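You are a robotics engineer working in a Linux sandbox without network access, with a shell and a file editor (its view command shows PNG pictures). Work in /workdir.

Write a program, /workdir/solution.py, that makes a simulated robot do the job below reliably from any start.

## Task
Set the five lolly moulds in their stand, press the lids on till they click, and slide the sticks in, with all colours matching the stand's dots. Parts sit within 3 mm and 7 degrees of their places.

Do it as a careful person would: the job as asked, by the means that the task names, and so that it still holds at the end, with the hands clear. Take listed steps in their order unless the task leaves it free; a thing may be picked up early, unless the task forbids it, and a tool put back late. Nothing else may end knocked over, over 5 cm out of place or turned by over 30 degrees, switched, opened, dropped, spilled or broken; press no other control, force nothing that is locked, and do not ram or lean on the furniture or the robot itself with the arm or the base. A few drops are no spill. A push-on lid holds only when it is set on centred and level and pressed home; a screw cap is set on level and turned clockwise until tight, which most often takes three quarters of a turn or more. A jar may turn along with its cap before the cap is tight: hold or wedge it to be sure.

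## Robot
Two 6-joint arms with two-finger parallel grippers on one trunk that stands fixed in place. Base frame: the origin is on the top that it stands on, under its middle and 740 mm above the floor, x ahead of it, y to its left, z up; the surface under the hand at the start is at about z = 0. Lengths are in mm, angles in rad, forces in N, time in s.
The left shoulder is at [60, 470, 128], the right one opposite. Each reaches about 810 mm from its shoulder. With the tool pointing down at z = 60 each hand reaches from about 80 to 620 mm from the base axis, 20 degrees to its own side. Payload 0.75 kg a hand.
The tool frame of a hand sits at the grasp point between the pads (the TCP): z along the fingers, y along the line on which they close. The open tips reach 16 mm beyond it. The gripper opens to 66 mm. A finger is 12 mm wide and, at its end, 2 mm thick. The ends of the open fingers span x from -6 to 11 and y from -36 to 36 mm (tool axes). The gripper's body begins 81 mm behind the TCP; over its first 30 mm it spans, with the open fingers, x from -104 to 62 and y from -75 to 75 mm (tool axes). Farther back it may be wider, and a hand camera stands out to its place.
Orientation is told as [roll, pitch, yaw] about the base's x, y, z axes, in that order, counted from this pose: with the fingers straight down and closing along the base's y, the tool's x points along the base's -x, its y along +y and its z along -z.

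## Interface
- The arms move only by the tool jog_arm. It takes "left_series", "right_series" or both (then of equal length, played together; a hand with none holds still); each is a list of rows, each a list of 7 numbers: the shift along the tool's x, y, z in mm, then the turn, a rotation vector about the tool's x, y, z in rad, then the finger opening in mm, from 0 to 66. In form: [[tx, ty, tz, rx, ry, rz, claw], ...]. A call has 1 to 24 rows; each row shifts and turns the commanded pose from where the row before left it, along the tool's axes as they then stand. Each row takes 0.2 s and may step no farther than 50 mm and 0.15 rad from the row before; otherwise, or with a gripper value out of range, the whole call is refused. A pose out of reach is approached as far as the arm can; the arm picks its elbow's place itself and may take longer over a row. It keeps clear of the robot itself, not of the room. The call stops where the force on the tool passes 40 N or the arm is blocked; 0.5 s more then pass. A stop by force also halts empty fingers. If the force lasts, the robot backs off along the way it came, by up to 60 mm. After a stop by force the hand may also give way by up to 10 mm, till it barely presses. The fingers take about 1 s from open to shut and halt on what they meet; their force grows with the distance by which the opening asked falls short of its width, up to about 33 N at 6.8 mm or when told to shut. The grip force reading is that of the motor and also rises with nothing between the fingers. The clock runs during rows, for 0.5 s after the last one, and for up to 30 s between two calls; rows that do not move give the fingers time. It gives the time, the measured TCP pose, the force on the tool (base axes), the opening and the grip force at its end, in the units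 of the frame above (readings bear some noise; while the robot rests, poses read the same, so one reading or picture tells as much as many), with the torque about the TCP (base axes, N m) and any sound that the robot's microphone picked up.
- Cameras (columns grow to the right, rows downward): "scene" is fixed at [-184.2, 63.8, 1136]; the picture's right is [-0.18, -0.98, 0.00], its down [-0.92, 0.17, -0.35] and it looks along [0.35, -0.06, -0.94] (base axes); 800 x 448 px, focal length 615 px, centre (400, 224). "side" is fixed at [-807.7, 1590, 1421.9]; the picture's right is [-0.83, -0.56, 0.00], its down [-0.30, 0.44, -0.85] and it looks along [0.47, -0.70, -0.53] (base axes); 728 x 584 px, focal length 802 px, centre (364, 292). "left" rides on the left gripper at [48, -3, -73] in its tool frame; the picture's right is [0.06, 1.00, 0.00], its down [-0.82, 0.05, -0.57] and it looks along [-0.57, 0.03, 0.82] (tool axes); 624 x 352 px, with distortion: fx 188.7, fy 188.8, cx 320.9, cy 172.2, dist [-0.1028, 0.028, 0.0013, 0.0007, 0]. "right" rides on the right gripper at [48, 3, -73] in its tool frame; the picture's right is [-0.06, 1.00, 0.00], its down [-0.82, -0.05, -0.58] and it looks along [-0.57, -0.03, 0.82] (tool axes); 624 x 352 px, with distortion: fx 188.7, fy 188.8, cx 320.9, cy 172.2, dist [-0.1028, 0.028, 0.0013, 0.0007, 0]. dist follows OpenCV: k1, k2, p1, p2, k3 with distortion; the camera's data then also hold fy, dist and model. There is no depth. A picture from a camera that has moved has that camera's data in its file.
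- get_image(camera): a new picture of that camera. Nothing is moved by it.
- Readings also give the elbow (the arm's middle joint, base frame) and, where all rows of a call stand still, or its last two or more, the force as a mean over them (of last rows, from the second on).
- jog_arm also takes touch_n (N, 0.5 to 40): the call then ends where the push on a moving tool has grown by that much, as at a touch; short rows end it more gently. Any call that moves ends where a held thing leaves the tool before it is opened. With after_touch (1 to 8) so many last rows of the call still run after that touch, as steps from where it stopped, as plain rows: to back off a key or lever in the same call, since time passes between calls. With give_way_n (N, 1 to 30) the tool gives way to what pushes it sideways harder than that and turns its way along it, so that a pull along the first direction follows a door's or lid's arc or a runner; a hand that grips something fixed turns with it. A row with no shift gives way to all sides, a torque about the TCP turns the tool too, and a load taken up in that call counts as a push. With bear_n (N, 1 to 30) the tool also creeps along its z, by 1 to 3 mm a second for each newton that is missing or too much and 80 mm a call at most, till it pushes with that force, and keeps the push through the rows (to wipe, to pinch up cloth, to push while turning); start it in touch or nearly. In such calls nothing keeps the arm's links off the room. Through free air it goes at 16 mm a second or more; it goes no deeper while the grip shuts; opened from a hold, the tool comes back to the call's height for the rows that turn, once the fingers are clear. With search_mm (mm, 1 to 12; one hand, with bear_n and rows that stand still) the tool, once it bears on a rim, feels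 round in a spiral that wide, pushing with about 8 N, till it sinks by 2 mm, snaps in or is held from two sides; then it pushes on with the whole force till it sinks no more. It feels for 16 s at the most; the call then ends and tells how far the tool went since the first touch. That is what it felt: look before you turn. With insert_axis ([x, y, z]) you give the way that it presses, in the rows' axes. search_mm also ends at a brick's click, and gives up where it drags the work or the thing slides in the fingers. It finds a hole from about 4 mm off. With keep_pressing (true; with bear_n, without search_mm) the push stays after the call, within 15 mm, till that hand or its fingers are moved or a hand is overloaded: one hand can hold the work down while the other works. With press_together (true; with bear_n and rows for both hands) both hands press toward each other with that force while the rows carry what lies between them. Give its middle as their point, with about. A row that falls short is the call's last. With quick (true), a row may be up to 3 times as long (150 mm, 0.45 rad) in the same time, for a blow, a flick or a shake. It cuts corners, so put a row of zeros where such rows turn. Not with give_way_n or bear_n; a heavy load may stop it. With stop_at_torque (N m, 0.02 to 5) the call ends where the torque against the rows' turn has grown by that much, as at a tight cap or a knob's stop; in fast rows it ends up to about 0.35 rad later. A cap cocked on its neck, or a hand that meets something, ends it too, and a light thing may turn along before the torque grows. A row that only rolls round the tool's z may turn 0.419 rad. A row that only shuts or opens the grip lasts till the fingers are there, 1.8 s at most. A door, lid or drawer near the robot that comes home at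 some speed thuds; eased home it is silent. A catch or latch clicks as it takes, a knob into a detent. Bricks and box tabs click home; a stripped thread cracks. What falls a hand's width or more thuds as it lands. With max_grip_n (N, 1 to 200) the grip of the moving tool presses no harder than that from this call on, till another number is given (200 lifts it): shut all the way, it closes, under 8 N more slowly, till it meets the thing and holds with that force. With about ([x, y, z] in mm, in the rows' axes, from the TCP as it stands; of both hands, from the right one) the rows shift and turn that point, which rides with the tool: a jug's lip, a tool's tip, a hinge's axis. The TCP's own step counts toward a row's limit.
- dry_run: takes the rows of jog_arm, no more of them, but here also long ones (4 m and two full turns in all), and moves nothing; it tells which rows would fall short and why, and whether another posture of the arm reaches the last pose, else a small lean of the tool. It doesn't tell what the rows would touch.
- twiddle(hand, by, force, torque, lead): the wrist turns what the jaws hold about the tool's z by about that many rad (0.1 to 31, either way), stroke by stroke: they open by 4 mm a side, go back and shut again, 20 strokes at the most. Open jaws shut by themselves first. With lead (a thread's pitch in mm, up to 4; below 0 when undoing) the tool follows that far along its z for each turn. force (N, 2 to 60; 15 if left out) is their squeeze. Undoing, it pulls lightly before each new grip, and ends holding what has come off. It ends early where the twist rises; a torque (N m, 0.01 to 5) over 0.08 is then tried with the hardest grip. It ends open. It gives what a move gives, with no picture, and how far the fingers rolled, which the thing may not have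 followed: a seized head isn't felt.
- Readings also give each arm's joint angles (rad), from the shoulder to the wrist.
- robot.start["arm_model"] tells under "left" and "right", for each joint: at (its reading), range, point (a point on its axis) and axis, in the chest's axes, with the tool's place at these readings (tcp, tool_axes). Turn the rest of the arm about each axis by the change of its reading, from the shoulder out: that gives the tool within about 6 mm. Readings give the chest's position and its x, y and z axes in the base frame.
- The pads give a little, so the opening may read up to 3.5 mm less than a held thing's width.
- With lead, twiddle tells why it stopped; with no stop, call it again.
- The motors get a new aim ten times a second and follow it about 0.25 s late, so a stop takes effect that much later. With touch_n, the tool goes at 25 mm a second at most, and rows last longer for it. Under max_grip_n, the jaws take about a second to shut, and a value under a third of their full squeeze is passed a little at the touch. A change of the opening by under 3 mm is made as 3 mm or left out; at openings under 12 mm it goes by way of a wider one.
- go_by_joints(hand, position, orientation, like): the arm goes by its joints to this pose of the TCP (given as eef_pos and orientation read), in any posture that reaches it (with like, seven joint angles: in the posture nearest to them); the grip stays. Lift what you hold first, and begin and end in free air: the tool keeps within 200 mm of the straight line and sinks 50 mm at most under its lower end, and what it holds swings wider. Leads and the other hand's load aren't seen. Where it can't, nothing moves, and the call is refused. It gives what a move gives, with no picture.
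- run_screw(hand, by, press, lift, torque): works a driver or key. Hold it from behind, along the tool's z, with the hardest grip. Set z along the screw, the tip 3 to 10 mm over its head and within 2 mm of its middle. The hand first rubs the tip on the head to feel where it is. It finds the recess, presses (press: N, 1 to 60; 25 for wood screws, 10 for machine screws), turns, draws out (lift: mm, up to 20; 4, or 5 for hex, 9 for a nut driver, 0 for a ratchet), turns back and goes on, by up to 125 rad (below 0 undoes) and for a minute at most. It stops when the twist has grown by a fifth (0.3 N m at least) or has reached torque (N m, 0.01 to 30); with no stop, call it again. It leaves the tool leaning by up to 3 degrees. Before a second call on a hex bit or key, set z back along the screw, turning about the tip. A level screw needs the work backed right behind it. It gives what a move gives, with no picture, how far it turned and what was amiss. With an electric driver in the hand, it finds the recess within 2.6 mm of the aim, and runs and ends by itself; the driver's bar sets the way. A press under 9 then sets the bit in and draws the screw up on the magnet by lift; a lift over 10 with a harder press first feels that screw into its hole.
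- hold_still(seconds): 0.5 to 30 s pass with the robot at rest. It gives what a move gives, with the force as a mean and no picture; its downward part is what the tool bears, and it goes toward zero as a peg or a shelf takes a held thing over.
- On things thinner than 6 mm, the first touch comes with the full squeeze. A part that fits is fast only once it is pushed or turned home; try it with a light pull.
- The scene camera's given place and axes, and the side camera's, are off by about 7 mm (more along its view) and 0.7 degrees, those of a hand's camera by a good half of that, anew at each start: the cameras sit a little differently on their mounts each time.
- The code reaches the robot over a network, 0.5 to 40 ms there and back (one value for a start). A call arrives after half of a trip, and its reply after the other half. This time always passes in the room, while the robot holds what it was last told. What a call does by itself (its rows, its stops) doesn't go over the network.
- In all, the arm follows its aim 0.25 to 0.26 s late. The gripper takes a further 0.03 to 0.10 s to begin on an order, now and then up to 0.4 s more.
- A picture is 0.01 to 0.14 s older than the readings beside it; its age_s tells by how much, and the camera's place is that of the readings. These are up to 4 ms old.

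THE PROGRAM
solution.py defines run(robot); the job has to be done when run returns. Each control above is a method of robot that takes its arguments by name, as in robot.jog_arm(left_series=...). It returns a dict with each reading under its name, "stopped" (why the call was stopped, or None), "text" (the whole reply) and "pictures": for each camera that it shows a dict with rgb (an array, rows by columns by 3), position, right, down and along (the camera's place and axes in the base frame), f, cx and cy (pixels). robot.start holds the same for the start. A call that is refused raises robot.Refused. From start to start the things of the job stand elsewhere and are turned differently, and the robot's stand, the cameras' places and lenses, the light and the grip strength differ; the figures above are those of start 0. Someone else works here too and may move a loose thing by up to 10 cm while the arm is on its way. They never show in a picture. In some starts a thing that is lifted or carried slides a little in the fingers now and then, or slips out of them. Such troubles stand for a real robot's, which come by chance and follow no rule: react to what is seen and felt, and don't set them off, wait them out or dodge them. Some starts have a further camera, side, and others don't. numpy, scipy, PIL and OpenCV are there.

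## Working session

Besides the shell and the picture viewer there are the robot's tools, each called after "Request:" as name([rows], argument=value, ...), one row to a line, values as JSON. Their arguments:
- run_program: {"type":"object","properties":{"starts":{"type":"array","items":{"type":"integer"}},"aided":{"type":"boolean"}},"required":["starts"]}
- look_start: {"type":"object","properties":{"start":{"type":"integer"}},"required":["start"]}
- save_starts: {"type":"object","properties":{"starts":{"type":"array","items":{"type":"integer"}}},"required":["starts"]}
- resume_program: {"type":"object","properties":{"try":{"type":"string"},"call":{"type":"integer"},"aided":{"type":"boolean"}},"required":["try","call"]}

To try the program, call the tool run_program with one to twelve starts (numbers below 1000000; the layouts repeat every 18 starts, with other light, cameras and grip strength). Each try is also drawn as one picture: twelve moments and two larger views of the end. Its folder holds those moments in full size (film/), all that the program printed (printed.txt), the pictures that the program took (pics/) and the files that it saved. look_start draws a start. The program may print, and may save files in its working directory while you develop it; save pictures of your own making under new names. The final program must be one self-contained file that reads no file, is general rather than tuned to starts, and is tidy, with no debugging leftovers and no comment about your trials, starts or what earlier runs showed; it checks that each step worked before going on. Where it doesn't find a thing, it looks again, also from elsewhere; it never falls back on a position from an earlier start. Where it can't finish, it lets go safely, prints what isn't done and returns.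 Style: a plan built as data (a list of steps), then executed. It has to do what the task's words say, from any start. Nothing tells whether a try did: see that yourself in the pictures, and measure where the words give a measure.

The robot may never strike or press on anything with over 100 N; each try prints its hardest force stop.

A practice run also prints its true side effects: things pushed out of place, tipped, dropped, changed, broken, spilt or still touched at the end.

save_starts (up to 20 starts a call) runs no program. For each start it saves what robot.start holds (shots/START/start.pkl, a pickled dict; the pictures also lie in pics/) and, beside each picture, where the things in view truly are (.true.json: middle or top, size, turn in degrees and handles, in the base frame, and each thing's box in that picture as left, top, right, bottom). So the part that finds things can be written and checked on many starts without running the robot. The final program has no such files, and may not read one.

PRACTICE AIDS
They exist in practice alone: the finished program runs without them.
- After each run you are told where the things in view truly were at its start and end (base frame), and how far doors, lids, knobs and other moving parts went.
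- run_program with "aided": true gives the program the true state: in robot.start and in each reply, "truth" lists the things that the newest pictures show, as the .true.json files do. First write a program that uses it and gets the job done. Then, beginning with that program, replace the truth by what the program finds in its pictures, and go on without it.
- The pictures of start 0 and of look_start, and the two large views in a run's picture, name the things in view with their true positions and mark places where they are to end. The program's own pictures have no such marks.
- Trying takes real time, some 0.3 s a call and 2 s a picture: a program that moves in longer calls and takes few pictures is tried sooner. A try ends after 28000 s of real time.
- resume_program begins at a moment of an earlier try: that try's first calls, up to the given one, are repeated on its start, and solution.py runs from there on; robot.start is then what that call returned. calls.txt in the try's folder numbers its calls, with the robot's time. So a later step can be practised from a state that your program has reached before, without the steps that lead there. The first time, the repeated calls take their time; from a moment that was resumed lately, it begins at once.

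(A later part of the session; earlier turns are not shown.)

```bash
cd /workdir; cat src/e_stand.py src/f_finding.py src/g_room.py
```

```text
# ---------------------------------------------------------------- the stand, and calibrating by its dots

STAND_TOP = 84.0
SLOTS = np.array([100.0, 50.0, 0.0, -50.0, -100.0])
DOT_RADIUS = 5.8
DOTS = np.array([(x, y, STAND_TOP) for y in SLOTS for x in (-34.5, 34.5)])
DOT_MARKS = [Mark((DOT_RADIUS, DOT_RADIUS, DOT_RADIUS, STAND_TOP), dot[:2], 1.2) for dot in DOTS]
SLOT_MARKS = [Mark((21.75, 12.75, 4.6, STAND_TOP), (0, y), 2.5) for y in SLOTS]
STAND_FACE = Shape([], DOT_MARKS + SLOT_MARKS)

STAND = Kind("stand", Shape([Loft((44, 135, 1, 0), (44, 135, 1, STAND_TOP), 8)]),
             [box((-44, 44), (-135, 135), (0, STAND_TOP)), box((-50, 50), (-135, 135), (0, 3))])

Spot = namedtuple("Spot", "pixel hue place")


def find_spots(view):
    """Round patches of colour that would be about a dot's size at the height of the stand's top."""
    spots = []
    for level in (0.2, 0.33, 0.45):
        count, labels, boxes, _ = cv2.connectedComponentsWithStats(((view.strength > level) & (view.value > 45)).astype(np.uint8))
        for k in range(1, count):
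            x, y, w, h, area = boxes[k]
            if not 10 < area < 1500 or min(x, y) < 4 or x + w + 4 > view.size[0] or y + h + 4 > view.size[1]:
                continue
            window = np.s_[y - 4:y + h + 4, x - 4:x + w + 4]
            core = (labels[window] == k).astype(np.uint8)
            near, around = (cv2.dilate(core, np.ones((n, n), np.uint8)) > 0 for n in (5, 7))
            if not view.clear[window][near].all():
                continue
            tone = view.rgb[window] - view.rgb[window].mean(2, keepdims=True)
            inner = (core > 0) & (view.strength[window] >= np.median(view.strength[window][core > 0]))
            ground = np.median(tone[around & ~near], axis=0)
            own = np.median(tone[inner], axis=0) - ground
            share = np.clip((tone[near] - ground) @ own / (own @ own + 1e-6), 0, 1)
            pixels = np.argwhere(near)[:, ::-1] + [x - 4, y - 4]
            if share.sum() < 8:
                continue
            middle = share @ pixels / share.sum()
            places = view.at_height(np.r_[[middle], pixels[share > 0.5]], STAND_TOP)
            radii = 2 * np.sqrt(np.abs(np.linalg.eigvalsh(np.cov(places[1:, :2].T)))) if len(places) > 4 else np.zeros(2)
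            if 0.7 * DOT_RADIUS < radii[0] and radii[1] < min(1.45 * DOT_RADIUS, 1.45 * radii[0]) \
                    and all(norm(middle - spot.pixel) > 4 for spot in spots):
                hue = np.median((view.hue[window][inner] + 60) % 360 - 60)
                spots.append(Spot(middle, hue, places[0]))
    return spots


def match_dots(spots, hues=None):
    """The stand's pose and which spot is which dot, from a pair of like spots and those that line up with it.

    Without the slots' hues, every slot has to show a dot.
    """
    places, seen = np.array([spot.place for spot in spots]), np.array([spot.hue for spot in spots])
    best = (0, None, {})
    for a in range(len(spots)):
        for b in range(len(spots)):
            span = places[b] - places[a]
            if span[0] <= 0 or not 55 < norm(span) < 85 or abs(seen[a] - seen[b]) > 14:
                continue
            for slot in range(len(SLOTS)):
                R, size = rz(heading(span)), norm(span) / (DOTS[1, 0] - DOTS[0, 0])
                expected = places[a] + size * (DOTS - DOTS[2 * slot]) @ R.T
                gaps = norm(expected[:, None] - places[None]) / (5 + 0.13 * norm(expected - places[a]))[:, None]
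                if hues is not None:
                    gaps += np.abs(np.repeat(hues, 2)[:, None] - seen[None]) > np.where(seen < 80, 12, 35)
                pairs = {dot: spots[k] for dot, k in enumerate(gaps.argmin(1)) if gaps[dot, k] < 1}
                score = len(pairs) - gaps.min(1)[list(pairs)].sum() / 4
                if score > best[0] and (hues is not None or len({dot // 2 for dot in pairs}) == len(SLOTS)):
                    middle = np.mean([spot.place - R @ DOTS[dot] for dot, spot in pairs.items()], axis=0)
                    best = (score, pose(middle * [1, 1, 0], R), pairs)
    return best[1:] if len(best[2]) >= (7 if hues is None else 4) else (None, {})


def calibrate(arms, sightings, stand):
    """Find the arms' joint offsets, their cameras' mounts and the stand's pose from views of the dots.

    Gives the stand's pose and the median miss in pixels.
    """
    per_arm = np.r_[np.full(6, 0.05), np.full(3, 4.0), np.full(3, 0.006)]
    scale = np.r_[200.0, 200.0, 0.5, np.tile(per_arm, len(arms))]

    def unpack(values):
        values = values * scale
        own = {arm.side: (v[:6], from_vector(v[6:]) @ arm.given_mount) for arm, v in zip(arms, values[3:].reshape(-1, 12))}
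        return stand @ pose((*values[:2], 0), rz(values[2])), own

    def misses(values):
        place, own = unpack(values)
        found = []
        for view, pairs in sightings:
            offsets, mount = own[view.side]
            dots = apply(inv(forward(view.side, view.read + offsets) @ mount) @ place, DOTS[list(pairs)])
            found.append(view.lens_map(dots) - [spot.pixel for spot in pairs.values()])
        return np.r_[np.concatenate(found).ravel(), 0.2 * values]

    values = np.r_[np.zeros(3), np.concatenate([np.r_[arm.offsets, np.zeros(6)] for arm in arms])] / scale
    for loss, tolerance in (("soft_l1", 2.0), ("cauchy", 0.5)):
        values = least_squares(misses, values, loss=loss, f_scale=tolerance, max_nfev=40).x
    place, own = unpack(values)
    for arm in arms:
        arm.offsets, arm.mount = own[arm.side]
    return place, np.median(np.abs(misses(values)[:-len(values)]))


# ---------------------------------------------------------------- finding things

# A way for a part to rest: its pose when its middle is over the origin, the turn after which it looks the same
# again, and the height and half sizes of the patch that it makes when seen from above.
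Rest = namedtuple("Rest", "kind pose period height half")
QUARTER_TURN = turned(rz(np.pi / 2))
MOULD_LYING = Rest(MOULD, pose((0, 0, 12), rx(0.07 - np.pi / 2)) @ shift(z=MOULD_LENGTH / 2), 2 * np.pi, 21.0, (20, 42.5))
LID_UPRIGHT = Rest(LID, np.eye(4), np.pi, 12.0, (27, 18))
STICK_STANDING = Rest(STICK, shift(z=STICK_TOP), np.pi, 97.0, (12, 7))
RESTS = [MOULD_LYING, LID_UPRIGHT, STICK_STANDING,
         Rest(MOULD, pose((0, 0, 20.6), rx(0.085 - np.pi / 2)) @ shift(z=MOULD_LENGTH / 2) @ QUARTER_TURN, 2 * np.pi, 34.0, (13, 42.5)),
         Rest(MOULD, shift(z=MOULD_LENGTH), np.pi, 80.0, (23, 14)),
         Rest(LID, pose((0, 0, LID_HEIGHT), rx(np.pi)), np.pi, 12.0, (27, 18)),
         Rest(LID, pose((0, 0, 17), rx(-np.pi / 2)) @ shift(z=-LID_HEIGHT / 2), 2 * np.pi, 26.0, (27, 11)),
         Rest(STICK, pose((0, 0, 5), rx(-np.pi / 2)) @ shift(z=HANDLE / 2), 2 * np.pi, 8.0, (10, 22)),
         Rest(STICK, pose((0, 0, 10), rx(-np.pi / 2)) @ shift(z=HANDLE / 2) @ QUARTER_TURN, 2 * np.pi, 16.0, (6, 22))]
CARD_LEANING = pose((0, 0, 3), ry(-np.pi / 3)) @ shift(x=148.5)
TABLE = np.array([(-60.0, -660.0), (660.0, 300.0)])


def grid(low, high, step):
    xs, ys = (np.arange(a, b + step / 2, step) for a, b in zip(low, high))
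    return np.stack(np.meshgrid(xs, ys, [0.0], indexing="ij"), -1)[:, :, 0]


def patches(rest, colour, views, behind, region):
    """Poses at which these views, laid over one another from above, show the part's patch; the plainest first."""
    step = 2.5
    points = grid(*region, step) + [0, 0, rest.height]
    rises, count = np.zeros((2, *points.shape[:2])), np.zeros(points.shape[:2])
    for view in views:
        seen = view.sees(points.reshape(-1, 3), behind).reshape(count.shape)
        weight = seen * unit(view.eye - points)[..., 2].clip(0) ** 4
        rise = 8 * np.array(np.gradient(cv2.GaussianBlur(view.sample(view.tint(colour), view.project(points)), (0, 0), 0.8)))
        rises += weight * rise / np.maximum(np.hypot(*rise), 1)
        count += weight
    rises /= count + 0.08
    inflow = -(np.gradient(rises[0], axis=0) + np.gradient(rises[1], axis=1)).astype(np.float32)
    turns, size = np.arange(0, np.pi, np.pi / 18), step * np.ceil(np.hypot(*rest.half) / step)
    window = grid((-size, -size), (size, size), step)
    masks = [np.clip(0.5 + (rest.half - np.abs(window @ rz(turn))[..., :2]).min(2) / step, 0, 1) for turn in turns]
    scores = np.array([cv2.filter2D(inflow, -1, mask) for mask in masks]) * step / (4 * sum(rest.half))
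    plain, width = scores.max(0), 2 * int(1.5 * min(rest.half) / step) + 1
    peaks = np.argwhere((plain > 0.2) & (plain == cv2.dilate(plain, np.ones((width, width), np.uint8))))
    peaks = sorted(map(tuple, peaks), key=lambda peak: -plain[peak])
    return [pose(points[i, j] * [1, 1, 0], rz(turns[scores[:, i, j].argmax()])) for i, j in peaks]


def best_views(views, place, behind, count=3):
    """The views that show this place from nearest and most from above."""
    about = place + np.array([(0, 0, 0), (18, 0, 0), (-18, 0, 0), (0, 18, 0), (0, -18, 0)])
    merits = [view.sees(about, behind).mean() ** 2 * (view.eye - place)[2] / norm(view.eye - place) ** 2.5 for view in views]
    return [views[k] for k in np.argsort(merits)[::-1][:count] if merits[k] > 0.25 * max(merits)]


def fit_resting(rest, guess, views, colour, behind):
    middle = guess @ inv(rest.pose) @ shift(z=rest.height)
    shape = Shape(STICK.shape.solids[:1]) if rest is STICK_STANDING else rest.kind.shape     # the holder hides the blade
    return fit(shape, guess, views, leeway(6, 2, 0.15, 0.01), 8, colour, behind, frame=middle)


def find(rest, colour, views, behind, region=TABLE, most=1):
    """Parts that rest in this way, as fits, the best first. The hands differ a little on places, so each looks alone."""
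    fits, found = [], []
    for own in filter(None, ([view for view in views if view.side == side] for side in MIRROR)):
        for place in patches(rest, colour, own, behind, region)[:most + 2]:
            showing = best_views(own, apply(place, (0, 0, rest.height)), behind)
            twins = [place @ rest.pose, place @ HALF_TURN @ rest.pose][:round(rest.period / np.pi)]
            fits += [fit_resting(rest, twin, showing, colour, behind) for twin in twins if showing]
    for result in sorted(fits, key=lambda result: -result.match):
        place = result.pose @ inv(rest.pose)
        if result.match > 0.52 and result.count > 30 and all(apart(other.pose @ inv(rest.pose), place)[0] > 2 * min(rest.half) for other in found):
            found.append(result)
    return found[:most]


def find_card(views, stand):
    """The instruction card, which leans back somewhere beyond the stand and is lighter than what surrounds it."""
    middle = apply(stand.pose, (220, 0, 0))
    views = best_views(views, middle + [40, 0, 70], [stand], 6)
    poses = [pose(middle, rz(turn)) @ CARD_LEANING for turn in np.arange(-0.24, 0.25, 0.03)]
    shifts = grid((-150, -160), (110, 160), 7.0).reshape(-1, 3)
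    rim, outward = (column[::2] for column in (CARD.shape.solids[0].top, CARD.shape.solids[0].normals))
    total, count = np.zeros((2, len(poses), len(shifts)))
    for k, T in enumerate(poses):
        for view in views:
            inner, outer = (view.project(apply(T, rim + side * outward) + shifts[:, None]) for side in (-6, 6))
            seen = view.shows(inner) & view.shows(outer)
            total[k] += np.sum(seen * np.clip(2 * (view.sample(view.tint(None), inner) - view.sample(view.tint(None), outer)), -1, 1), 1)
            count[k] += seen.sum(1)
    scores = total / (count + 20)
    turn, move = np.unravel_index(scores.argmax(), scores.shape)
    T = pose(shifts[move]) @ poses[turn]
    result = fit(CARD.shape, T, views, leeway(8, 1, 0.04, 0.005), 12, frame=T @ inv(CARD_LEANING))
    return Thing(CARD, result.pose) if scores.max() > 0.3 else None


def find_sticks(views, behind):
    """The holder and the sticks in it, from the row that the plainest sticks make."""
    seats = np.array([(0, k * STICK_PITCH, 0) for k in range(-2, 3)])
    tops = [result.pose[:3, 3] * [1, 1, 0] for colour in HUES for result in find(STICK_STANDING, colour, views, behind)]
    best = (0.0, None, None)
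    for a, b in combinations(tops, 2):
        steps = round(norm(b - a) / STICK_PITCH)
        for first in range(len(seats) - steps) if steps and abs(norm(b - a) - steps * STICK_PITCH) < 4 else ():
            R = rz(heading(b - a) - np.pi / 2)
            T = pose((a + b - R @ (seats[first] + seats[first + steps])) / 2, R)
            handles = apply(T, seats + [0, 0, STICK_TOP - 8])
            showing = best_views(views, handles[2], behind, 4)
            tints = np.array([sum(view.sample(view.tint(colour), view.project(handles)) * view.sees(handles, behind)
                                  for view in showing) for colour in HUES]) / max(len(showing), 1)
            colours, places = linear_sum_assignment(-tints)
            best = max(best, (tints[colours, places].mean(), T, places), key=lambda entry: entry[0])
    score, T, places = best
    if score < 0.45:
        return None, []
    misses = [(seat, top) for seat in seats for top in apply(inv(T), tops) if norm(top - seat) < 8]
    slope, offset = np.polyfit([seat[1] for seat, _ in misses], [top[0] for _, top in misses], 1)
    T = T @ pose((offset, np.mean([top[1] - seat[1] for seat, top in misses]), 0), rz(-slope))
    return Thing(HOLDER, T), [Thing(STICK, T @ pose(seats[k]) @ STICK_STANDING.pose, colour) for colour, k in zip(HUES, places)]


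# ---------------------------------------------------------------- keeping clear

FINGER_SECTIONS = np.array([(-81, -32, 29, 27), (-38, -30, 24, 24), (-25, -21, 19, 18.5), (16, -5, 10, 2.5)])   # z, x from, x to, thickness
HAND_BOXES = [box((-28, 22), (-75, 75), (-106, -81)), box((22, 64), (-22, 22), (-112, -66)),
              box((-116, -28), (-23, 23), (-140, -86)), box((-34, 34), (-34, 34), (-235, -106))]
FINGER_POINTS = np.concatenate([box_points(box((low, high), (0, thickness), (z, z))) for z in np.r_[-81:-20:12, -16:17:4]
                                for low, high, thickness in [[np.interp(z, FINGER_SECTIONS[:, 0], c) for c in FINGER_SECTIONS.T[1:]]]])
HAND_POINTS = np.concatenate([box_points(corners, 16) for corners in HAND_BOXES])
HAND_KIND = Kind("hand", None, HAND_BOXES + [box((-32, 29), (-60, 60), (-81, 16))])
DRUMS = [(0, 0, 46, 70), (0, 0, 30, 900)] + [(60, y, radius, top) for y in (-470, 470) for radius, top in ((100, 10), (74, 162))]
TRUNK = Thing(Kind("trunk", None, [box((x - a * radius, x + a * radius), (y - b * radius, y + b * radius), (0, top))
                                   for x, y, radius, top in DRUMS for a, b in ((1, 0.42), (0.77, 0.77), (0.42, 1))]), np.eye(4))
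HOME = {"right": hand_down(300, -400, 290, 0.3), "left": hand_down(280, 350, 290, -0.5)}
ROOMY = 22.0


def hand_points(opening, load=None):
    """Points on the hand, and on what it holds, in the tool's frame."""
    finger = FINGER_POINTS + [0, opening / 2, 0]
    held = [apply(load.grip, box_points(corners)) for corners in load.thing.kind.boxes] if load else []
    return np.concatenate([finger, finger * [1, -1, 1], HAND_POINTS, *held])


def gap(points, things):
    """The least distance from these points to these things; below 0 if a point is inside one."""
    least, middle = 100.0, (points.min(0) + points.max(0)) / 2
    reach = norm(points - middle).max()
    for thing in things:
        to_own = inv(thing.pose)
        for corners in thing.kind.boxes:
            centre, half = corners.mean(0), np.diff(corners, axis=0)[0] / 2
            if norm(np.maximum(np.abs(apply(to_own, middle) - centre) - half, 0)) < reach + least:
                over = np.abs(apply(to_own, points) - centre) - half
                least = min(least, (norm(np.maximum(over, 0)) + np.minimum(over.max(1), 0)).min())
    return least


def raised(arm, q, height):
    """The same posture with the tool at least this high, drawn in as far as that needs."""
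    T = forward(arm.side, q)
    inward = unit((shoulder(arm.side) - T[:3, 3]) * [1, 1, 0])
    for back in range(0, 260, 20):
        higher = arm.solve(pose(inward * back + [0, 0, max(height - T[2, 3], 0)]) @ T)
        if higher is not None and np.abs(higher - q).max() < 1.5:
            return higher
    return q


def swing(side, start, goal, pace=36.0):
    """Joint angles along the straight line between two postures, easing in and out."""
    poses = [forward(side, q) for q in np.linspace(start, goal, 7)]
    length = sum(max(distance, 330 * angle) for distance, angle in map(apart, poses, poses[1:]))
    steps = np.minimum(np.arange(int(length / pace) + 2) + 1, 2.0)
    shares = np.cumsum(np.minimum(steps, steps[::-1]))
    return [start + (goal - start) * share for share in shares / shares[-1]]


def route(arm, goal, things):
    """A way to these joint angles that keeps clear of the things: straight if that will do, else over them, else None."""
    points = hand_points(max(arm.width, arm.opening), arm.load)

    def clear(q):
        placed = apply(forward(arm.side, q), points)
        return min(gap(placed, things), placed[:, 2].min() + 10)

    start, home = arm.joints, arm.solve(HOME[arm.side])
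    lowest = min(forward(arm.side, q)[2, 3] for q in (start, goal))
    needed = min(ROOMY, clear(start), clear(goal)) - 1.5
    ways = [[]] + [[raised(arm, start, height), raised(arm, goal, height)] for height in (lowest + 70, 220, 300)]
    ways += [[ways[k][0], home, ways[k][1]] for k in (2, 3)]
    tight = []
    for way in ways:
        stops = [start] + way + [goal]
        path = [q for a, b in zip(stops, stops[1:]) if np.abs(a - b).max() > 1e-6 for q in swing(arm.side, a, b)]
        least = min(map(clear, path), default=needed)
        if least < needed:
            tight.append((least, path))
        elif arm.can_follow(path):
            return path
    for least, path in sorted(tight, key=lambda pair: -pair[0]):
        if least >= min(needed - 2, 8) and arm.can_follow(path):
            return path
    return None


SIGHT = np.array([-0.12, 0.0, 0.993])     # from the camera to the middle of what the fingers leave in view, tool axes


def leaning(yaw, lean, toward):
    """The tool's axes with the fingers down, turned by yaw, and then leant so that they point toward a heading."""
    return rz(toward) @ ry(-lean) @ rz(yaw - toward) @ DOWN


def gaze(arm, target, distance, axes):
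    """The tool's pose with these axes from which the camera has the target in view."""
    return pose(np.asarray(target) - axes @ (distance * SIGHT + arm.mount[:3, 3]), axes)


def bearing(arm, place):
    return heading(np.asarray(place) - shoulder(arm.side))
```

```bash
cd /workdir; cat src/h_job.py src/i_handling.py
```

```text
# ---------------------------------------------------------------- the job

Load = namedtuple("Load", "thing grip")     # a held thing and its pose in the tool's frame
UNSEEN = Thing(Kind("what is not yet surveyed", None, [box((-100, 900), (-900, 900), (0, 150)),
                                                       box((560, 900), (-900, 900), (0, 270))]), np.eye(4))
# Views of the stand: the tool's turn from the arm's bearing, its lean, the lean's heading from the bearing, the distance.
CALIBRATION_VIEWS = {
    "right": [(-0.9, 0.0, 0, 190), (0.6, 0.0, 0, 270), (1.7, 0.35, 1.6, 230), (0.6, 0.5, 0, 230), (-0.9, 0.4, -1.6, 240),
              (-2.2, 0.2, 3.1, 200), (-0.9, 0.45, 1.2, 250)],
    "left": [(0, 0.7, 0, 300), (0.9, 0.55, 0, 230), (0, 0.6, 0.6, 220), (-1.2, 0.6, 0, 280), (0, 0.6, -0.6, 250),
             (0, 0.9, 0, 240)]}

SURVEY = {"right": [(30, -610), (170, -520), (100, -330), (150, -130), (330, -330), (310, -520), (500, -500), (480, -330), (470, -150)],
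          "left": [(460, 120), (450, -60), (300, 120), (290, -30), (150, 120), (150, -60)]}
OTHER_KIT = Thing(Kind("other work", None, [box((250, 600), (330, 800), (0, 150)), box((450, 800), (250, 800), (0, 270))]), np.eye(4))
MOULD_AREA = np.array([(0.0, -300.0), (640.0, 300.0)])


class Cell:
    """The two arms and what is known of the table."""

    def __init__(self, robot):
        self.robot = robot
        self.arms = self.right, self.left = Arm(robot, "right"), Arm(robot, "left")
        self.fixtures, self.parts = [TRUNK, UNSEEN], []
        self.stand, self.hues, self.colours = None, None, None      # with the hue and the colour of each slot
        self.holder, self.placed = None, {}                         # placed: (kind's name, slot) -> part
        self.misses = Counter()                                     # (part, id of a grip) -> how often that went wrong
        self.chance = np.random.default_rng(0)

    def other(self, arm):
        return self.left if arm is self.right else self.right

    def things(self, *but):
        for arm in self.arms:
            if arm.load:
                arm.load.thing.pose = arm.tool @ arm.load.grip
        return [thing for thing in self.fixtures + self.parts if not thing.lost and thing not in but]

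    def screens(self, *but):
        """What may hide something else from view."""
        return [thing for thing in self.things(*but) if thing.kind.shape]

    def around(self, arm):
        """What this arm must keep clear of."""
        return self.things(arm.load and arm.load.thing) + [Thing(HAND_KIND, self.other(arm).tool)]

    def loose(self, kind, colour=None):
        return [part for part in self.parts if part.kind is kind and part.colour == colour and part not in self.placed.values()]

    def way_to(self, arm, T):
        goal = arm.solve(T)
        return None if goal is None else route(arm, goal, self.around(arm))

    def travel(self, arm, T):
        way = self.way_to(arm, T)
        if way is None:
            raise Trouble(f"the {arm.side} arm has no clear way there")
        arm.follow(way, rest=1)

    def park(self, arm):
        if apart(arm.tool, HOME[arm.side])[0] > 25:
            self.travel(arm, HOME[arm.side])

    def view_of(self, arm, target, distance, turn=0.0, lean=0.0, toward=0.0):
        """Look at a place as asked, or else from farther off or more aslant, as reach and room allow."""
        ahead, points = bearing(arm, target), hand_points(arm.width, arm.load)
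        choices = product(np.arange(-0.6, 0.9, 0.1), range(-60, 150, 20))
        for slant, back in sorted(choices, key=lambda choice: abs(choice[0]) + abs(choice[1]) / 400):
            T = gaze(arm, target, distance + back, rz(ahead) @ ry(-slant) @ leaning(turn, lean, toward))
            if arm.solve(T, margin=0.12) is not None and gap(apply(T, points), self.around(arm)) > ROOMY:
                if way := self.way_to(arm, T):
                    arm.follow(way, rest=1)
                    return arm.look()
        return None

    def views_over(self, arm, places, distance=330, height=10):
        """Views from above, each from a little elsewhere than any before it."""
        targets = [(*(place + self.chance.uniform(-15, 15, 2)), height) for place in np.reshape(places, (-1, 2))]
        views = [self.view_of(arm, target, distance, turn=-bearing(arm, target)) for target in targets]
        return [view for view in views if view]


def get_ready(cell):
    for arm in (cell.left, cell.right):
        arm.white = white_balance([arm.robot.start["pictures"][arm.side]["rgb"]])
        arm.reset_aim()
        cell.park(arm)


def find_stand(cell):
    """Find the stand and its colours, and calibrate both arms on its dots."""
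    arms, sightings = cell.arms, []
    for y, x in product((-220, -60, -380), (335, 410, 250)):
        for view in cell.views_over(cell.right, (x, y), 300, STAND_TOP):
            cell.right.white = white_balance([view.raw])
            view.update(cell.right)
            place, pairs = match_dots(find_spots(view))
            sightings += [(view, pairs)] if pairs else []
        if sightings:
            break
    else:
        raise Trouble("the stand was not found")
    cell.hues = np.array([np.mean([spot.hue for dot, spot in pairs.items() if dot // 2 == slot]) for slot in range(len(SLOTS))])
    cell.colours = [list(HUES)[rank] for rank in np.argsort(np.argsort(cell.hues))]
    for count, arm in enumerate(arms, 1):
        for turn, lean, toward, distance in CALIBRATION_VIEWS[arm.side]:
            target = apply(place, (0, 0 if arm is cell.right else 40, STAND_TOP))
            view = cell.view_of(arm, target, distance, turn, lean, toward)
            if view:
                arm.white = white_balance([v.raw for v, _ in sightings if v.side == arm.side] + [view.raw])
                view.update(arm)
                _, pairs = match_dots(find_spots(view), cell.hues)
                sightings += [(view, pairs)] if pairs else []
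        place, miss = calibrate(arms[:count], sightings, place)
        if miss > 0.6 or sum(view.side == arm.side for view, _ in sightings) < 3:
            raise Trouble(f"the {arm.side} arm could not be calibrated")
        cell.park(arm)
    cell.stand = Thing(STAND, place)


def survey(cell):
    """Find the card, the sticks, the lids and the moulds."""
    views = {"right": [], "left": []}
    for _ in range(2):
        for arm in cell.arms:
            views[arm.side] += cell.views_over(arm, SURVEY[arm.side])
            cell.park(arm)
        card = find_card(views["right"] + views["left"], cell.stand)
        behind = [cell.stand, card] if card else [cell.stand]
        cell.holder, sticks = find_sticks(views["right"], behind)
        if card and sticks:
            break
    if not sticks:
        raise Trouble("the sticks were not found")
    behind.append(cell.holder)
    cell.fixtures, cell.parts = [TRUNK, OTHER_KIT, *behind], sticks
    wanted = [(LID_UPRIGHT, colour, views["right"], TABLE, 1) for colour in HUES]
    for rest, colour, showing, area, count in wanted + [(MOULD_LYING, None, views["right"] + views["left"], MOULD_AREA, len(SLOTS))]:
        found = find(rest, colour, showing, behind + sticks, area, count)
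        cell.parts = cell.parts + [Thing(rest.kind, result.pose, colour) for result in found]
        cell.parts += [Thing(rest.kind, shift(*area.mean(0)), colour, lost=True) for _ in range(count - len(found))]


# ---------------------------------------------------------------- seeking a lost part

def middle(kind, T):
    return apply(T, (0, 0, -MOULD_LENGTH / 2) if kind is MOULD else kind.boxes[0].mean(0))


def nearer_arm(cell, place):
    return cell.left if place[1] > -90 else cell.right


def sightings(cell, part, views, area):
    """Fits of the part in these views, in any of its rests, on the table or on a top; the best first."""
    levels = [(0.0, area), (HOLDER_TOP, cell.holder), (STAND_TOP, cell.stand)]
    tops = {name: apply(other.pose, other.kind.boxes[0][1])[2] for (name, _), other in cell.placed.items() if name != "stick"}
    levels += [(level, cell.stand) for level in tops.values()]
    found = []
    for level, support in levels:
        if level:
            corners = apply(support.pose, box_points(support.kind.boxes[0], 300))[:, :2]
            support = np.clip([corners.min(0), corners.max(0)], *area)
        for rest in RESTS:
            if rest.kind is part.kind and np.diff(support, axis=0).min() > 10 and not (level and rest is STICK_STANDING):
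                raised_rest = rest._replace(pose=shift(z=level) @ rest.pose, height=rest.height + level) if level else rest
                found += find(raised_rest, part.colour, views, cell.screens(), support + np.array([[-30], [30]]), 2)
    free = [result for result in found if gap(middle(part.kind, result.pose)[None], cell.things(cell.holder)) > 0]
    return sorted(free, key=lambda result: -result.match)


def look_closely(cell, part, place):
    """The part's pose, if it is plainly seen about this place from near by."""
    arm = nearer_arm(cell, place)
    cell.park(cell.other(arm))
    turn = -bearing(arm, place)
    views = [cell.view_of(arm, place + (0, aside, 0), 190, turn + twist) for aside, twist in ((-70, 0), (70, 0), (0, 1.2))]
    views = [view for view in views if view]
    fits = [fit(part.kind.shape, guess.pose, views, leeway(4, 5, 0.1, 0.15), 10, part.colour, cell.screens(),
                frame=pose(middle(part.kind, guess.pose)))
            for guess in sightings(cell, part, views, np.array([place[:2] - 25, place[:2] + 25]))[:6]] if views else []
    for result in sorted(fits, key=lambda result: -result.match):
        strengths = [view.sample(view.strength, view.project([middle(part.kind, result.pose)])) for view in views]
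        if result.match > 0.65 and (part.colour or np.median(strengths) < 0.2):
            return result.pose
    return None


def search(cell, part):
    """Look for a lost part where it last was, with the one hand and the other, then round about, then all over the table."""
    last, views, tried = middle(part.kind, part.pose)[:2], [], []
    beside, near = [last + (0, 50), last - (0, 50)], nearer_arm(cell, last)
    ring = [last + 130 * np.array([np.cos(a), np.sin(a)]) for a in np.arange(6) * np.pi / 3]
    for reach, tour in ((200, [(near, beside)]), (250, [(cell.other(near), beside)]),
                        (300, [(arm, [place for place in ring if nearer_arm(cell, place) is arm]) for arm in cell.arms]),
                        (1000, [(arm, SURVEY[arm.side]) for arm in cell.arms])):
        for arm, places in tour:
            cell.park(cell.other(arm))
            views += cell.views_over(arm, places)
        for guess in sightings(cell, part, views, np.clip([last - reach, last + reach], *TABLE))[:5]:
            place = middle(part.kind, guess.pose)
            if all(norm(place - other) > 25 for other in tried):
                tried.append(place)
                T = look_closely(cell, part, place)
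                if T is not None:
                    part.pose, part.lost = T, False
                    return
    raise Trouble(f"the {part} was not found")


# ---------------------------------------------------------------- picking up and handing over

Grip = namedtuple("Grip", "pose opening cost")      # the part's pose in the tool's frame; how wide to open for it
HOVER = 75.0
PAD = 3.5                                           # the pads' middle along the tool's x
PADS = shift(PAD, 0, 8)
FIRM, GENTLE = 18.0, 10.0                           # the squeeze for fitting a part and for passing it on
FROM_TOP, FROM_BELOW, FROM_SIDE = np.diag([1.0, -1.0, -1.0]), np.eye(3), np.array([[0, 0, 1], [1, 0, 0], [0, 1, 0]])
MEETINGS = [pose((260, 50, 165), leaning(*np.radians([120, 45, 30]))),       # where the right hand takes over
            pose((260, 0, 150), leaning(*np.radians([90, 90, 90])))]
SHARED_SPOTS = grid((110, -120), (440, 120), 30).reshape(-1, 3)              # both hands reach these


def grips(axes, quarter, depth, along, openings, most_tilt=0.0, most_lean=0.0, cost=0.0):
    """Grips with the part's origin at this depth and this far along the tool's x, the first opening the best.

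    The hand may also be tilted about the line on which it closes, and leant along that line.
    """
    tilts, leans = np.unique(np.linspace(-most_tilt, most_tilt, 7)), np.unique(np.linspace(-most_lean, most_lean, 5))
    found = [Grip(shift(PAD, 0, depth + 6 * abs(tilt) + 0.4 * opening * abs(lean)) @ turned(rx(lean) @ ry(tilt))
                  @ pose((along, 0, 0), axes @ rz(turn * np.pi / 2)), opening, cost + 20 * abs(tilt) + 30 * abs(lean) + 2.5 * rank)
             for turn, tilt, lean, (rank, opening) in product((quarter, quarter + 2), tilts, leans, enumerate(openings))]
    about = PADS @ HALF_TURN @ inv(PADS)
    return found + [grip._replace(pose=about @ grip.pose) for grip in found if axes is FROM_SIDE]


GRIPS = {"mould": [*grips(FROM_TOP, 0, 1, 0, (48, 38)), *grips(FROM_TOP, 1, 1, 0, (OPEN,), cost=1.5),
                   *grips(FROM_SIDE, 0, 8, 50, (OPEN, 55, 47), 0.3, 0.2, 1.5), *grips(FROM_SIDE, 1, 5, 50, (48, 32), 0.3, 0.2)],
         "lid": [*grips(FROM_TOP, 0, 19, 0, (54, 44), 0.45, 0.2), *grips(FROM_TOP, 1, 19, 0, (OPEN, 61), 0.45, 0.16, 1.5),
                 *grips(FROM_BELOW, 0, 2, 0, (54, 44), 0.45), *grips(FROM_BELOW, 1, 2, 0, (OPEN, 61), 0.45, cost=1.5),
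                 *grips(FROM_SIDE, 0, 8, -LID_HEIGHT / 2, (OPEN, 61), 0.3)],
         "stick": [*grips(FROM_TOP, 0, -4, 0, (24, 19)), *grips(FROM_TOP, 1, -4, 0, (38,), cost=8),
                   *grips(FROM_SIDE, 0, 12.5, 36, (40, 28), 0.3, 0.1), *grips(FROM_SIDE, 1, 8, 36, (30, 20), 0.3, 0.2)]}


def across(grip):
    """Which of the part's axes the fingers close along."""
    return np.abs(grip[1, :3]).argmax()


def squared(grip):
    """The pose in the tool's frame that a part takes as the pads square it up and centre it."""
    axis = grip[:3, across(grip)]
    grip = PADS @ turned(Rotation.from_rotvec(np.cross(axis * np.sign(axis[1]), (0, 1, 0))).as_matrix()) @ inv(PADS) @ grip
    return shift(y=-grip[1, 3]) @ grip


def serves(arm, grip):
    """Whether the right hand can fit a part that it holds like this, or the left hand can pass it on."""
    up = grip[:3, 2]
    return up[2] < -0.7 if arm.side == "right" else max(up[0], up[2]) > 0.7


def rank_grips(cell, part):
    """The grips from above that a hand can reach, as (merit, arm, grip), the roomiest and plainest first."""
    ranked, things = [], cell.things(part)
    for grip in GRIPS[part.kind.name]:
        T = part.pose @ inv(grip.pose)
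        poses = [T, T @ shift(z=-HOVER / 2), T @ shift(z=-HOVER), shift(z=HOVER) @ T]
        arms = [arm for arm in cell.arms if T[2, 2] < -0.75 and all(arm.solve(at, 0.1) is not None for at in poses)]
        if arms:
            points = hand_points(grip.opening)
            room = min(gap(apply(at, points), things) for at in poses[:3])
            for arm in arms if room > 1.5 else ():
                q = arm.solve(T)
                cost = grip.cost + 0.3 * abs(q[5] - q[0]) + 9 * (not serves(arm, grip.pose)) + 6 * cell.misses[part, id(grip)]
                ranked.append((min(room, 12) - cost, arm, grip))
    return sorted(ranked, key=lambda entry: -entry[0])


def choose_grip(cell, part):
    for _, arm, grip in rank_grips(cell, part)[:150]:
        cell.park(cell.other(arm))
        T = part.pose @ inv(grip.pose)
        inward = pose(10 * unit((shoulder(arm.side) - T[:3, 3]) * [1, 1, 0]))
        descent = [inverse(arm.side, inward @ T @ shift(z=z)) for z in (-75, -60, -45, -30, -15, 0, 8)]
        way = cell.way_to(arm, T @ shift(z=-HOVER))
        if way is not None and arm.can_follow(way, descent):
            return arm, grip, way
    raise Trouble(f"there is no way to grip the {part}")


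def locate(cell, part, view, within):
    """Refine a resting part's pose."""
    result = fit(part.kind.shape, part.pose, [view], leeway(within / 2, 2, within / 100, 0.01), within, part.colour,
                 cell.screens(part), frame=pose(middle(part.kind, part.pose)))
    if result.match < 0.58 or result.count < 30:
        part.lost = True
        raise Trouble(f"the {part} is not where it was")
    part.pose = result.pose


def measure_hold(arm, view):
    """Measure how the held part sits in the fingers, where it may have slid, swung or rolled. Tells whether it was seen."""
    part, expected, fits = *arm.load, []
    for roll, swing_by, slide in [(0, *both) for both in product((0, -0.3, 0.3, -0.6, 0.6), (0, 10))] + [(-0.17, 0, 0), (0.17, 0, 0)]:
        guess = view.tool @ PADS @ pose((0, 0, slide), rx(roll) @ ry(swing_by)) @ inv(PADS) @ expected
        fits.append(fit(part.kind.shape, guess, [view], [4, 1.5, 4, 0.015 + abs(roll) / 4, 0.12, 0.015], 12, part.colour,
                        frame=view.tool @ PADS))
        if fits[0].match > 0.78:
            break
    best = max(fits, key=lambda result: result.match - np.dot(apart(view.tool @ expected, result.pose), (0.006, 0.2)))
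    if best.match > 0.58:
        arm.load = Load(part, inv(view.tool) @ best.pose)
    return best.match > 0.58


def look_at_hold(cell, arm):
    """A view in which the held part has been measured; if it does not show, against another background."""
    start = arm.tool
    for aside in ((0, 0, 0), (0, -50, 10), (-50, 0, 10)):
        if any(aside):
            cell.travel(arm, pose(aside) @ start)
        view = arm.look()
        if measure_hold(arm, view):
            return view
    raise Trouble(f"the {arm.load.thing} is not seen in the fingers")


def held_part(cell):
    return next((arm.load.thing for arm in cell.arms if arm.load), None)


def close_on(arm, part, grip, squeeze):
    """Shut the fingers on a part that lies between them."""
    size = np.diff(part.kind.boxes[0], axis=0)[0, across(grip.pose)]
    arm.grip(0, max_grip_n=squeeze)
    if not max(size - 11, 6) < arm.width < size + 3:
        arm.grip(grip.opening)
        raise Trouble(f"the {part} was not between the fingers")
    arm.load = Load(part, squared(inv(arm.tool) @ part.pose))


def let_go(arm, by=8.0, back=45.0):
    """Open the fingers a little and draw the hand back."""
    part = arm.load.thing
    part.pose, arm.load = arm.tool @ arm.load.grip, None
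    arm.grip(arm.width + by)
    arm.move(arm.tool @ shift(z=-back), pace=20, rest=1)


def pick(cell, part):
    arm, grip, way = choose_grip(cell, part)
    tool_at = lambda back: part.pose @ inv(grip.pose) @ shift(z=-back)
    cell.misses[part, id(grip)] += 1
    arm.opening = grip.opening
    arm.follow(way, rest=1)
    for within, back in ((20, 36), (10, 1)):
        locate(cell, part, arm.look(), within)
        arm.move(tool_at(back), pace=18, rest=1)
    arm.settle(tool_at(0), 1.5)
    close_on(arm, part, grip, FIRM if arm is cell.right and serves(arm, grip.pose) else GENTLE)
    arm.move(shift(z=HOVER) @ tool_at(0), pace=20, rest=1)
    cell.misses[part, id(grip)] -= 1


def free_spot(cell, arm):
    """The tool's pose for setting the held part on the table where both hands reach it, as level as the hand allows."""
    part, grip = arm.load
    hand, own = hand_points(OPEN), np.concatenate([box_points(corners) for corners in part.kind.boxes])
    rooms = [(gap(spot + box_points(box((-25, 25), (-25, 25), (5, 5))), cell.things(part)), spot) for spot in SHARED_SPOTS]
    choices = []
    for rest, twin, tilt in product(RESTS, (np.eye(4), HALF_TURN), np.arange(-0.6, 0.61, 0.2)):
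        level = rest.pose @ twin @ inv(grip)
        T = level @ PADS @ turned(ry(tilt)) @ inv(PADS)
        T = shift(z=apply(level @ grip, own)[:, 2].min() - apply(T @ grip, own)[:, 2].min()) @ T
        if rest.kind is part.kind and rest is not STICK_STANDING and apply(T, hand)[:, 2].min() > 1 and T[2, 2] < -0.3:
            choices += [(100 * abs(tilt) + 10 * T[2, 2] + 3 * abs(yaw) + norm(spot - (240, 0, 0)) / 30 - min(room, 50) / 4,
                         pose(spot, rz(yaw)) @ T) for yaw in np.radians([0, 45, -45, 90, -90, 180]) for room, spot in rooms if room > 10]
    points = hand_points(min(arm.width + 12, OPEN), arm.load)
    for room, (_, T) in product((20, 6), sorted(choices, key=lambda choice: choice[0])[:1500]):
        if all(arm.solve(at, 0.1) is not None for at in (T, T @ shift(z=-HOVER), shift(z=HOVER) @ T)) \
                and gap(apply(T, points), cell.things(part)) > room:
            return T
    raise Trouble(f"there is no free spot for the {part}")


def put_down(cell, arm):
    cell.park(cell.other(arm))
    measure_hold(arm, arm.look())
    there = free_spot(cell, arm)
    cell.travel(arm, shift(z=HOVER) @ there)
    arm.move(shift(z=22) @ there, pace=18, rest=1)
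    grip = arm.load.grip
    measure_hold(arm, arm.look())
    arm.move(shift(z=-1) @ there @ grip @ inv(arm.load.grip), pace=8, rest=1, free=False)
    let_go(arm, 12, HOVER)


def plan_meeting(cell):
    """How the right hand is to grip what the left one holds, and the left hand's pose for that."""
    giver, held = cell.left, cell.left.load
    choices = [(grip, meeting @ grip.pose @ inv(held.grip)) for meeting in MEETINGS for grip in GRIPS[held.thing.kind.name]
               if grip.pose[2, 2] < -0.999 and across(grip.pose) != across(held.grip)]
    for grip, T in sorted(choices, key=lambda choice: choice[1][2, 2] + choice[1][1, 2] + 0.01 * choice[0].cost):
        if giver.solve(T @ shift(z=-70), 0.1) is not None and cell.way_to(giver, T) is not None:
            return grip, T
    raise Trouble(f"the {held.thing} cannot be passed on")


def hand_over(cell):
    """Pass what the left hand holds to the right hand, which takes it by its top."""
    giver, taker, part = cell.left, cell.right, cell.left.load.thing
    cell.park(taker)
    grip, T = plan_meeting(cell)
    cell.travel(giver, T)
    measure_hold(giver, giver.look())
    part.pose = giver.tool @ giver.load.grip
    tool_at = lambda back: found @ inv(grip.pose) @ shift(z=-back)
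    found, taker.opening = part.pose, grip.opening
    cell.travel(taker, tool_at(85))
    taker.move(tool_at(42), pace=20, rest=1)
    view, fits = taker.look(), []
    for aside in ((0, 0), (14, 0), (-14, 0), (0, 14), (0, -14)):
        fits.append(fit(part.kind.shape, found @ shift(*aside), [view], leeway(5, 5, 0.03, 0.04), 16, part.colour))
        if fits[0].match > 0.72:
            break
    found, match, _ = max(fits, key=lambda result: result.match)
    if match < 0.6:
        raise Trouble(f"the {part} is not seen in the other hand")
    taker.move(tool_at(26), pace=15)
    taker.move(tool_at(0), pace=15, rest=1)
    taker.settle(tool_at(0), 1.5)
    part.pose = found
    close_on(taker, part, grip, FIRM)
    let_go(giver, 20, 70)
    cell.park(giver)


def fetch(cell, part):
    """Get a part into the right hand, held by its top."""
    if part.lost:
        search(cell, part)
    for _ in range(8):
        arm = next((arm for arm in cell.arms if arm.load), None)
        if arm is None:
            pick(cell, part)
        elif not serves(arm, arm.load.grip):
            put_down(cell, arm)
        elif arm is cell.left:
            hand_over(cell)
        else:
            return
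    raise Trouble(f"the {part} could not be brought into the right hand")
```

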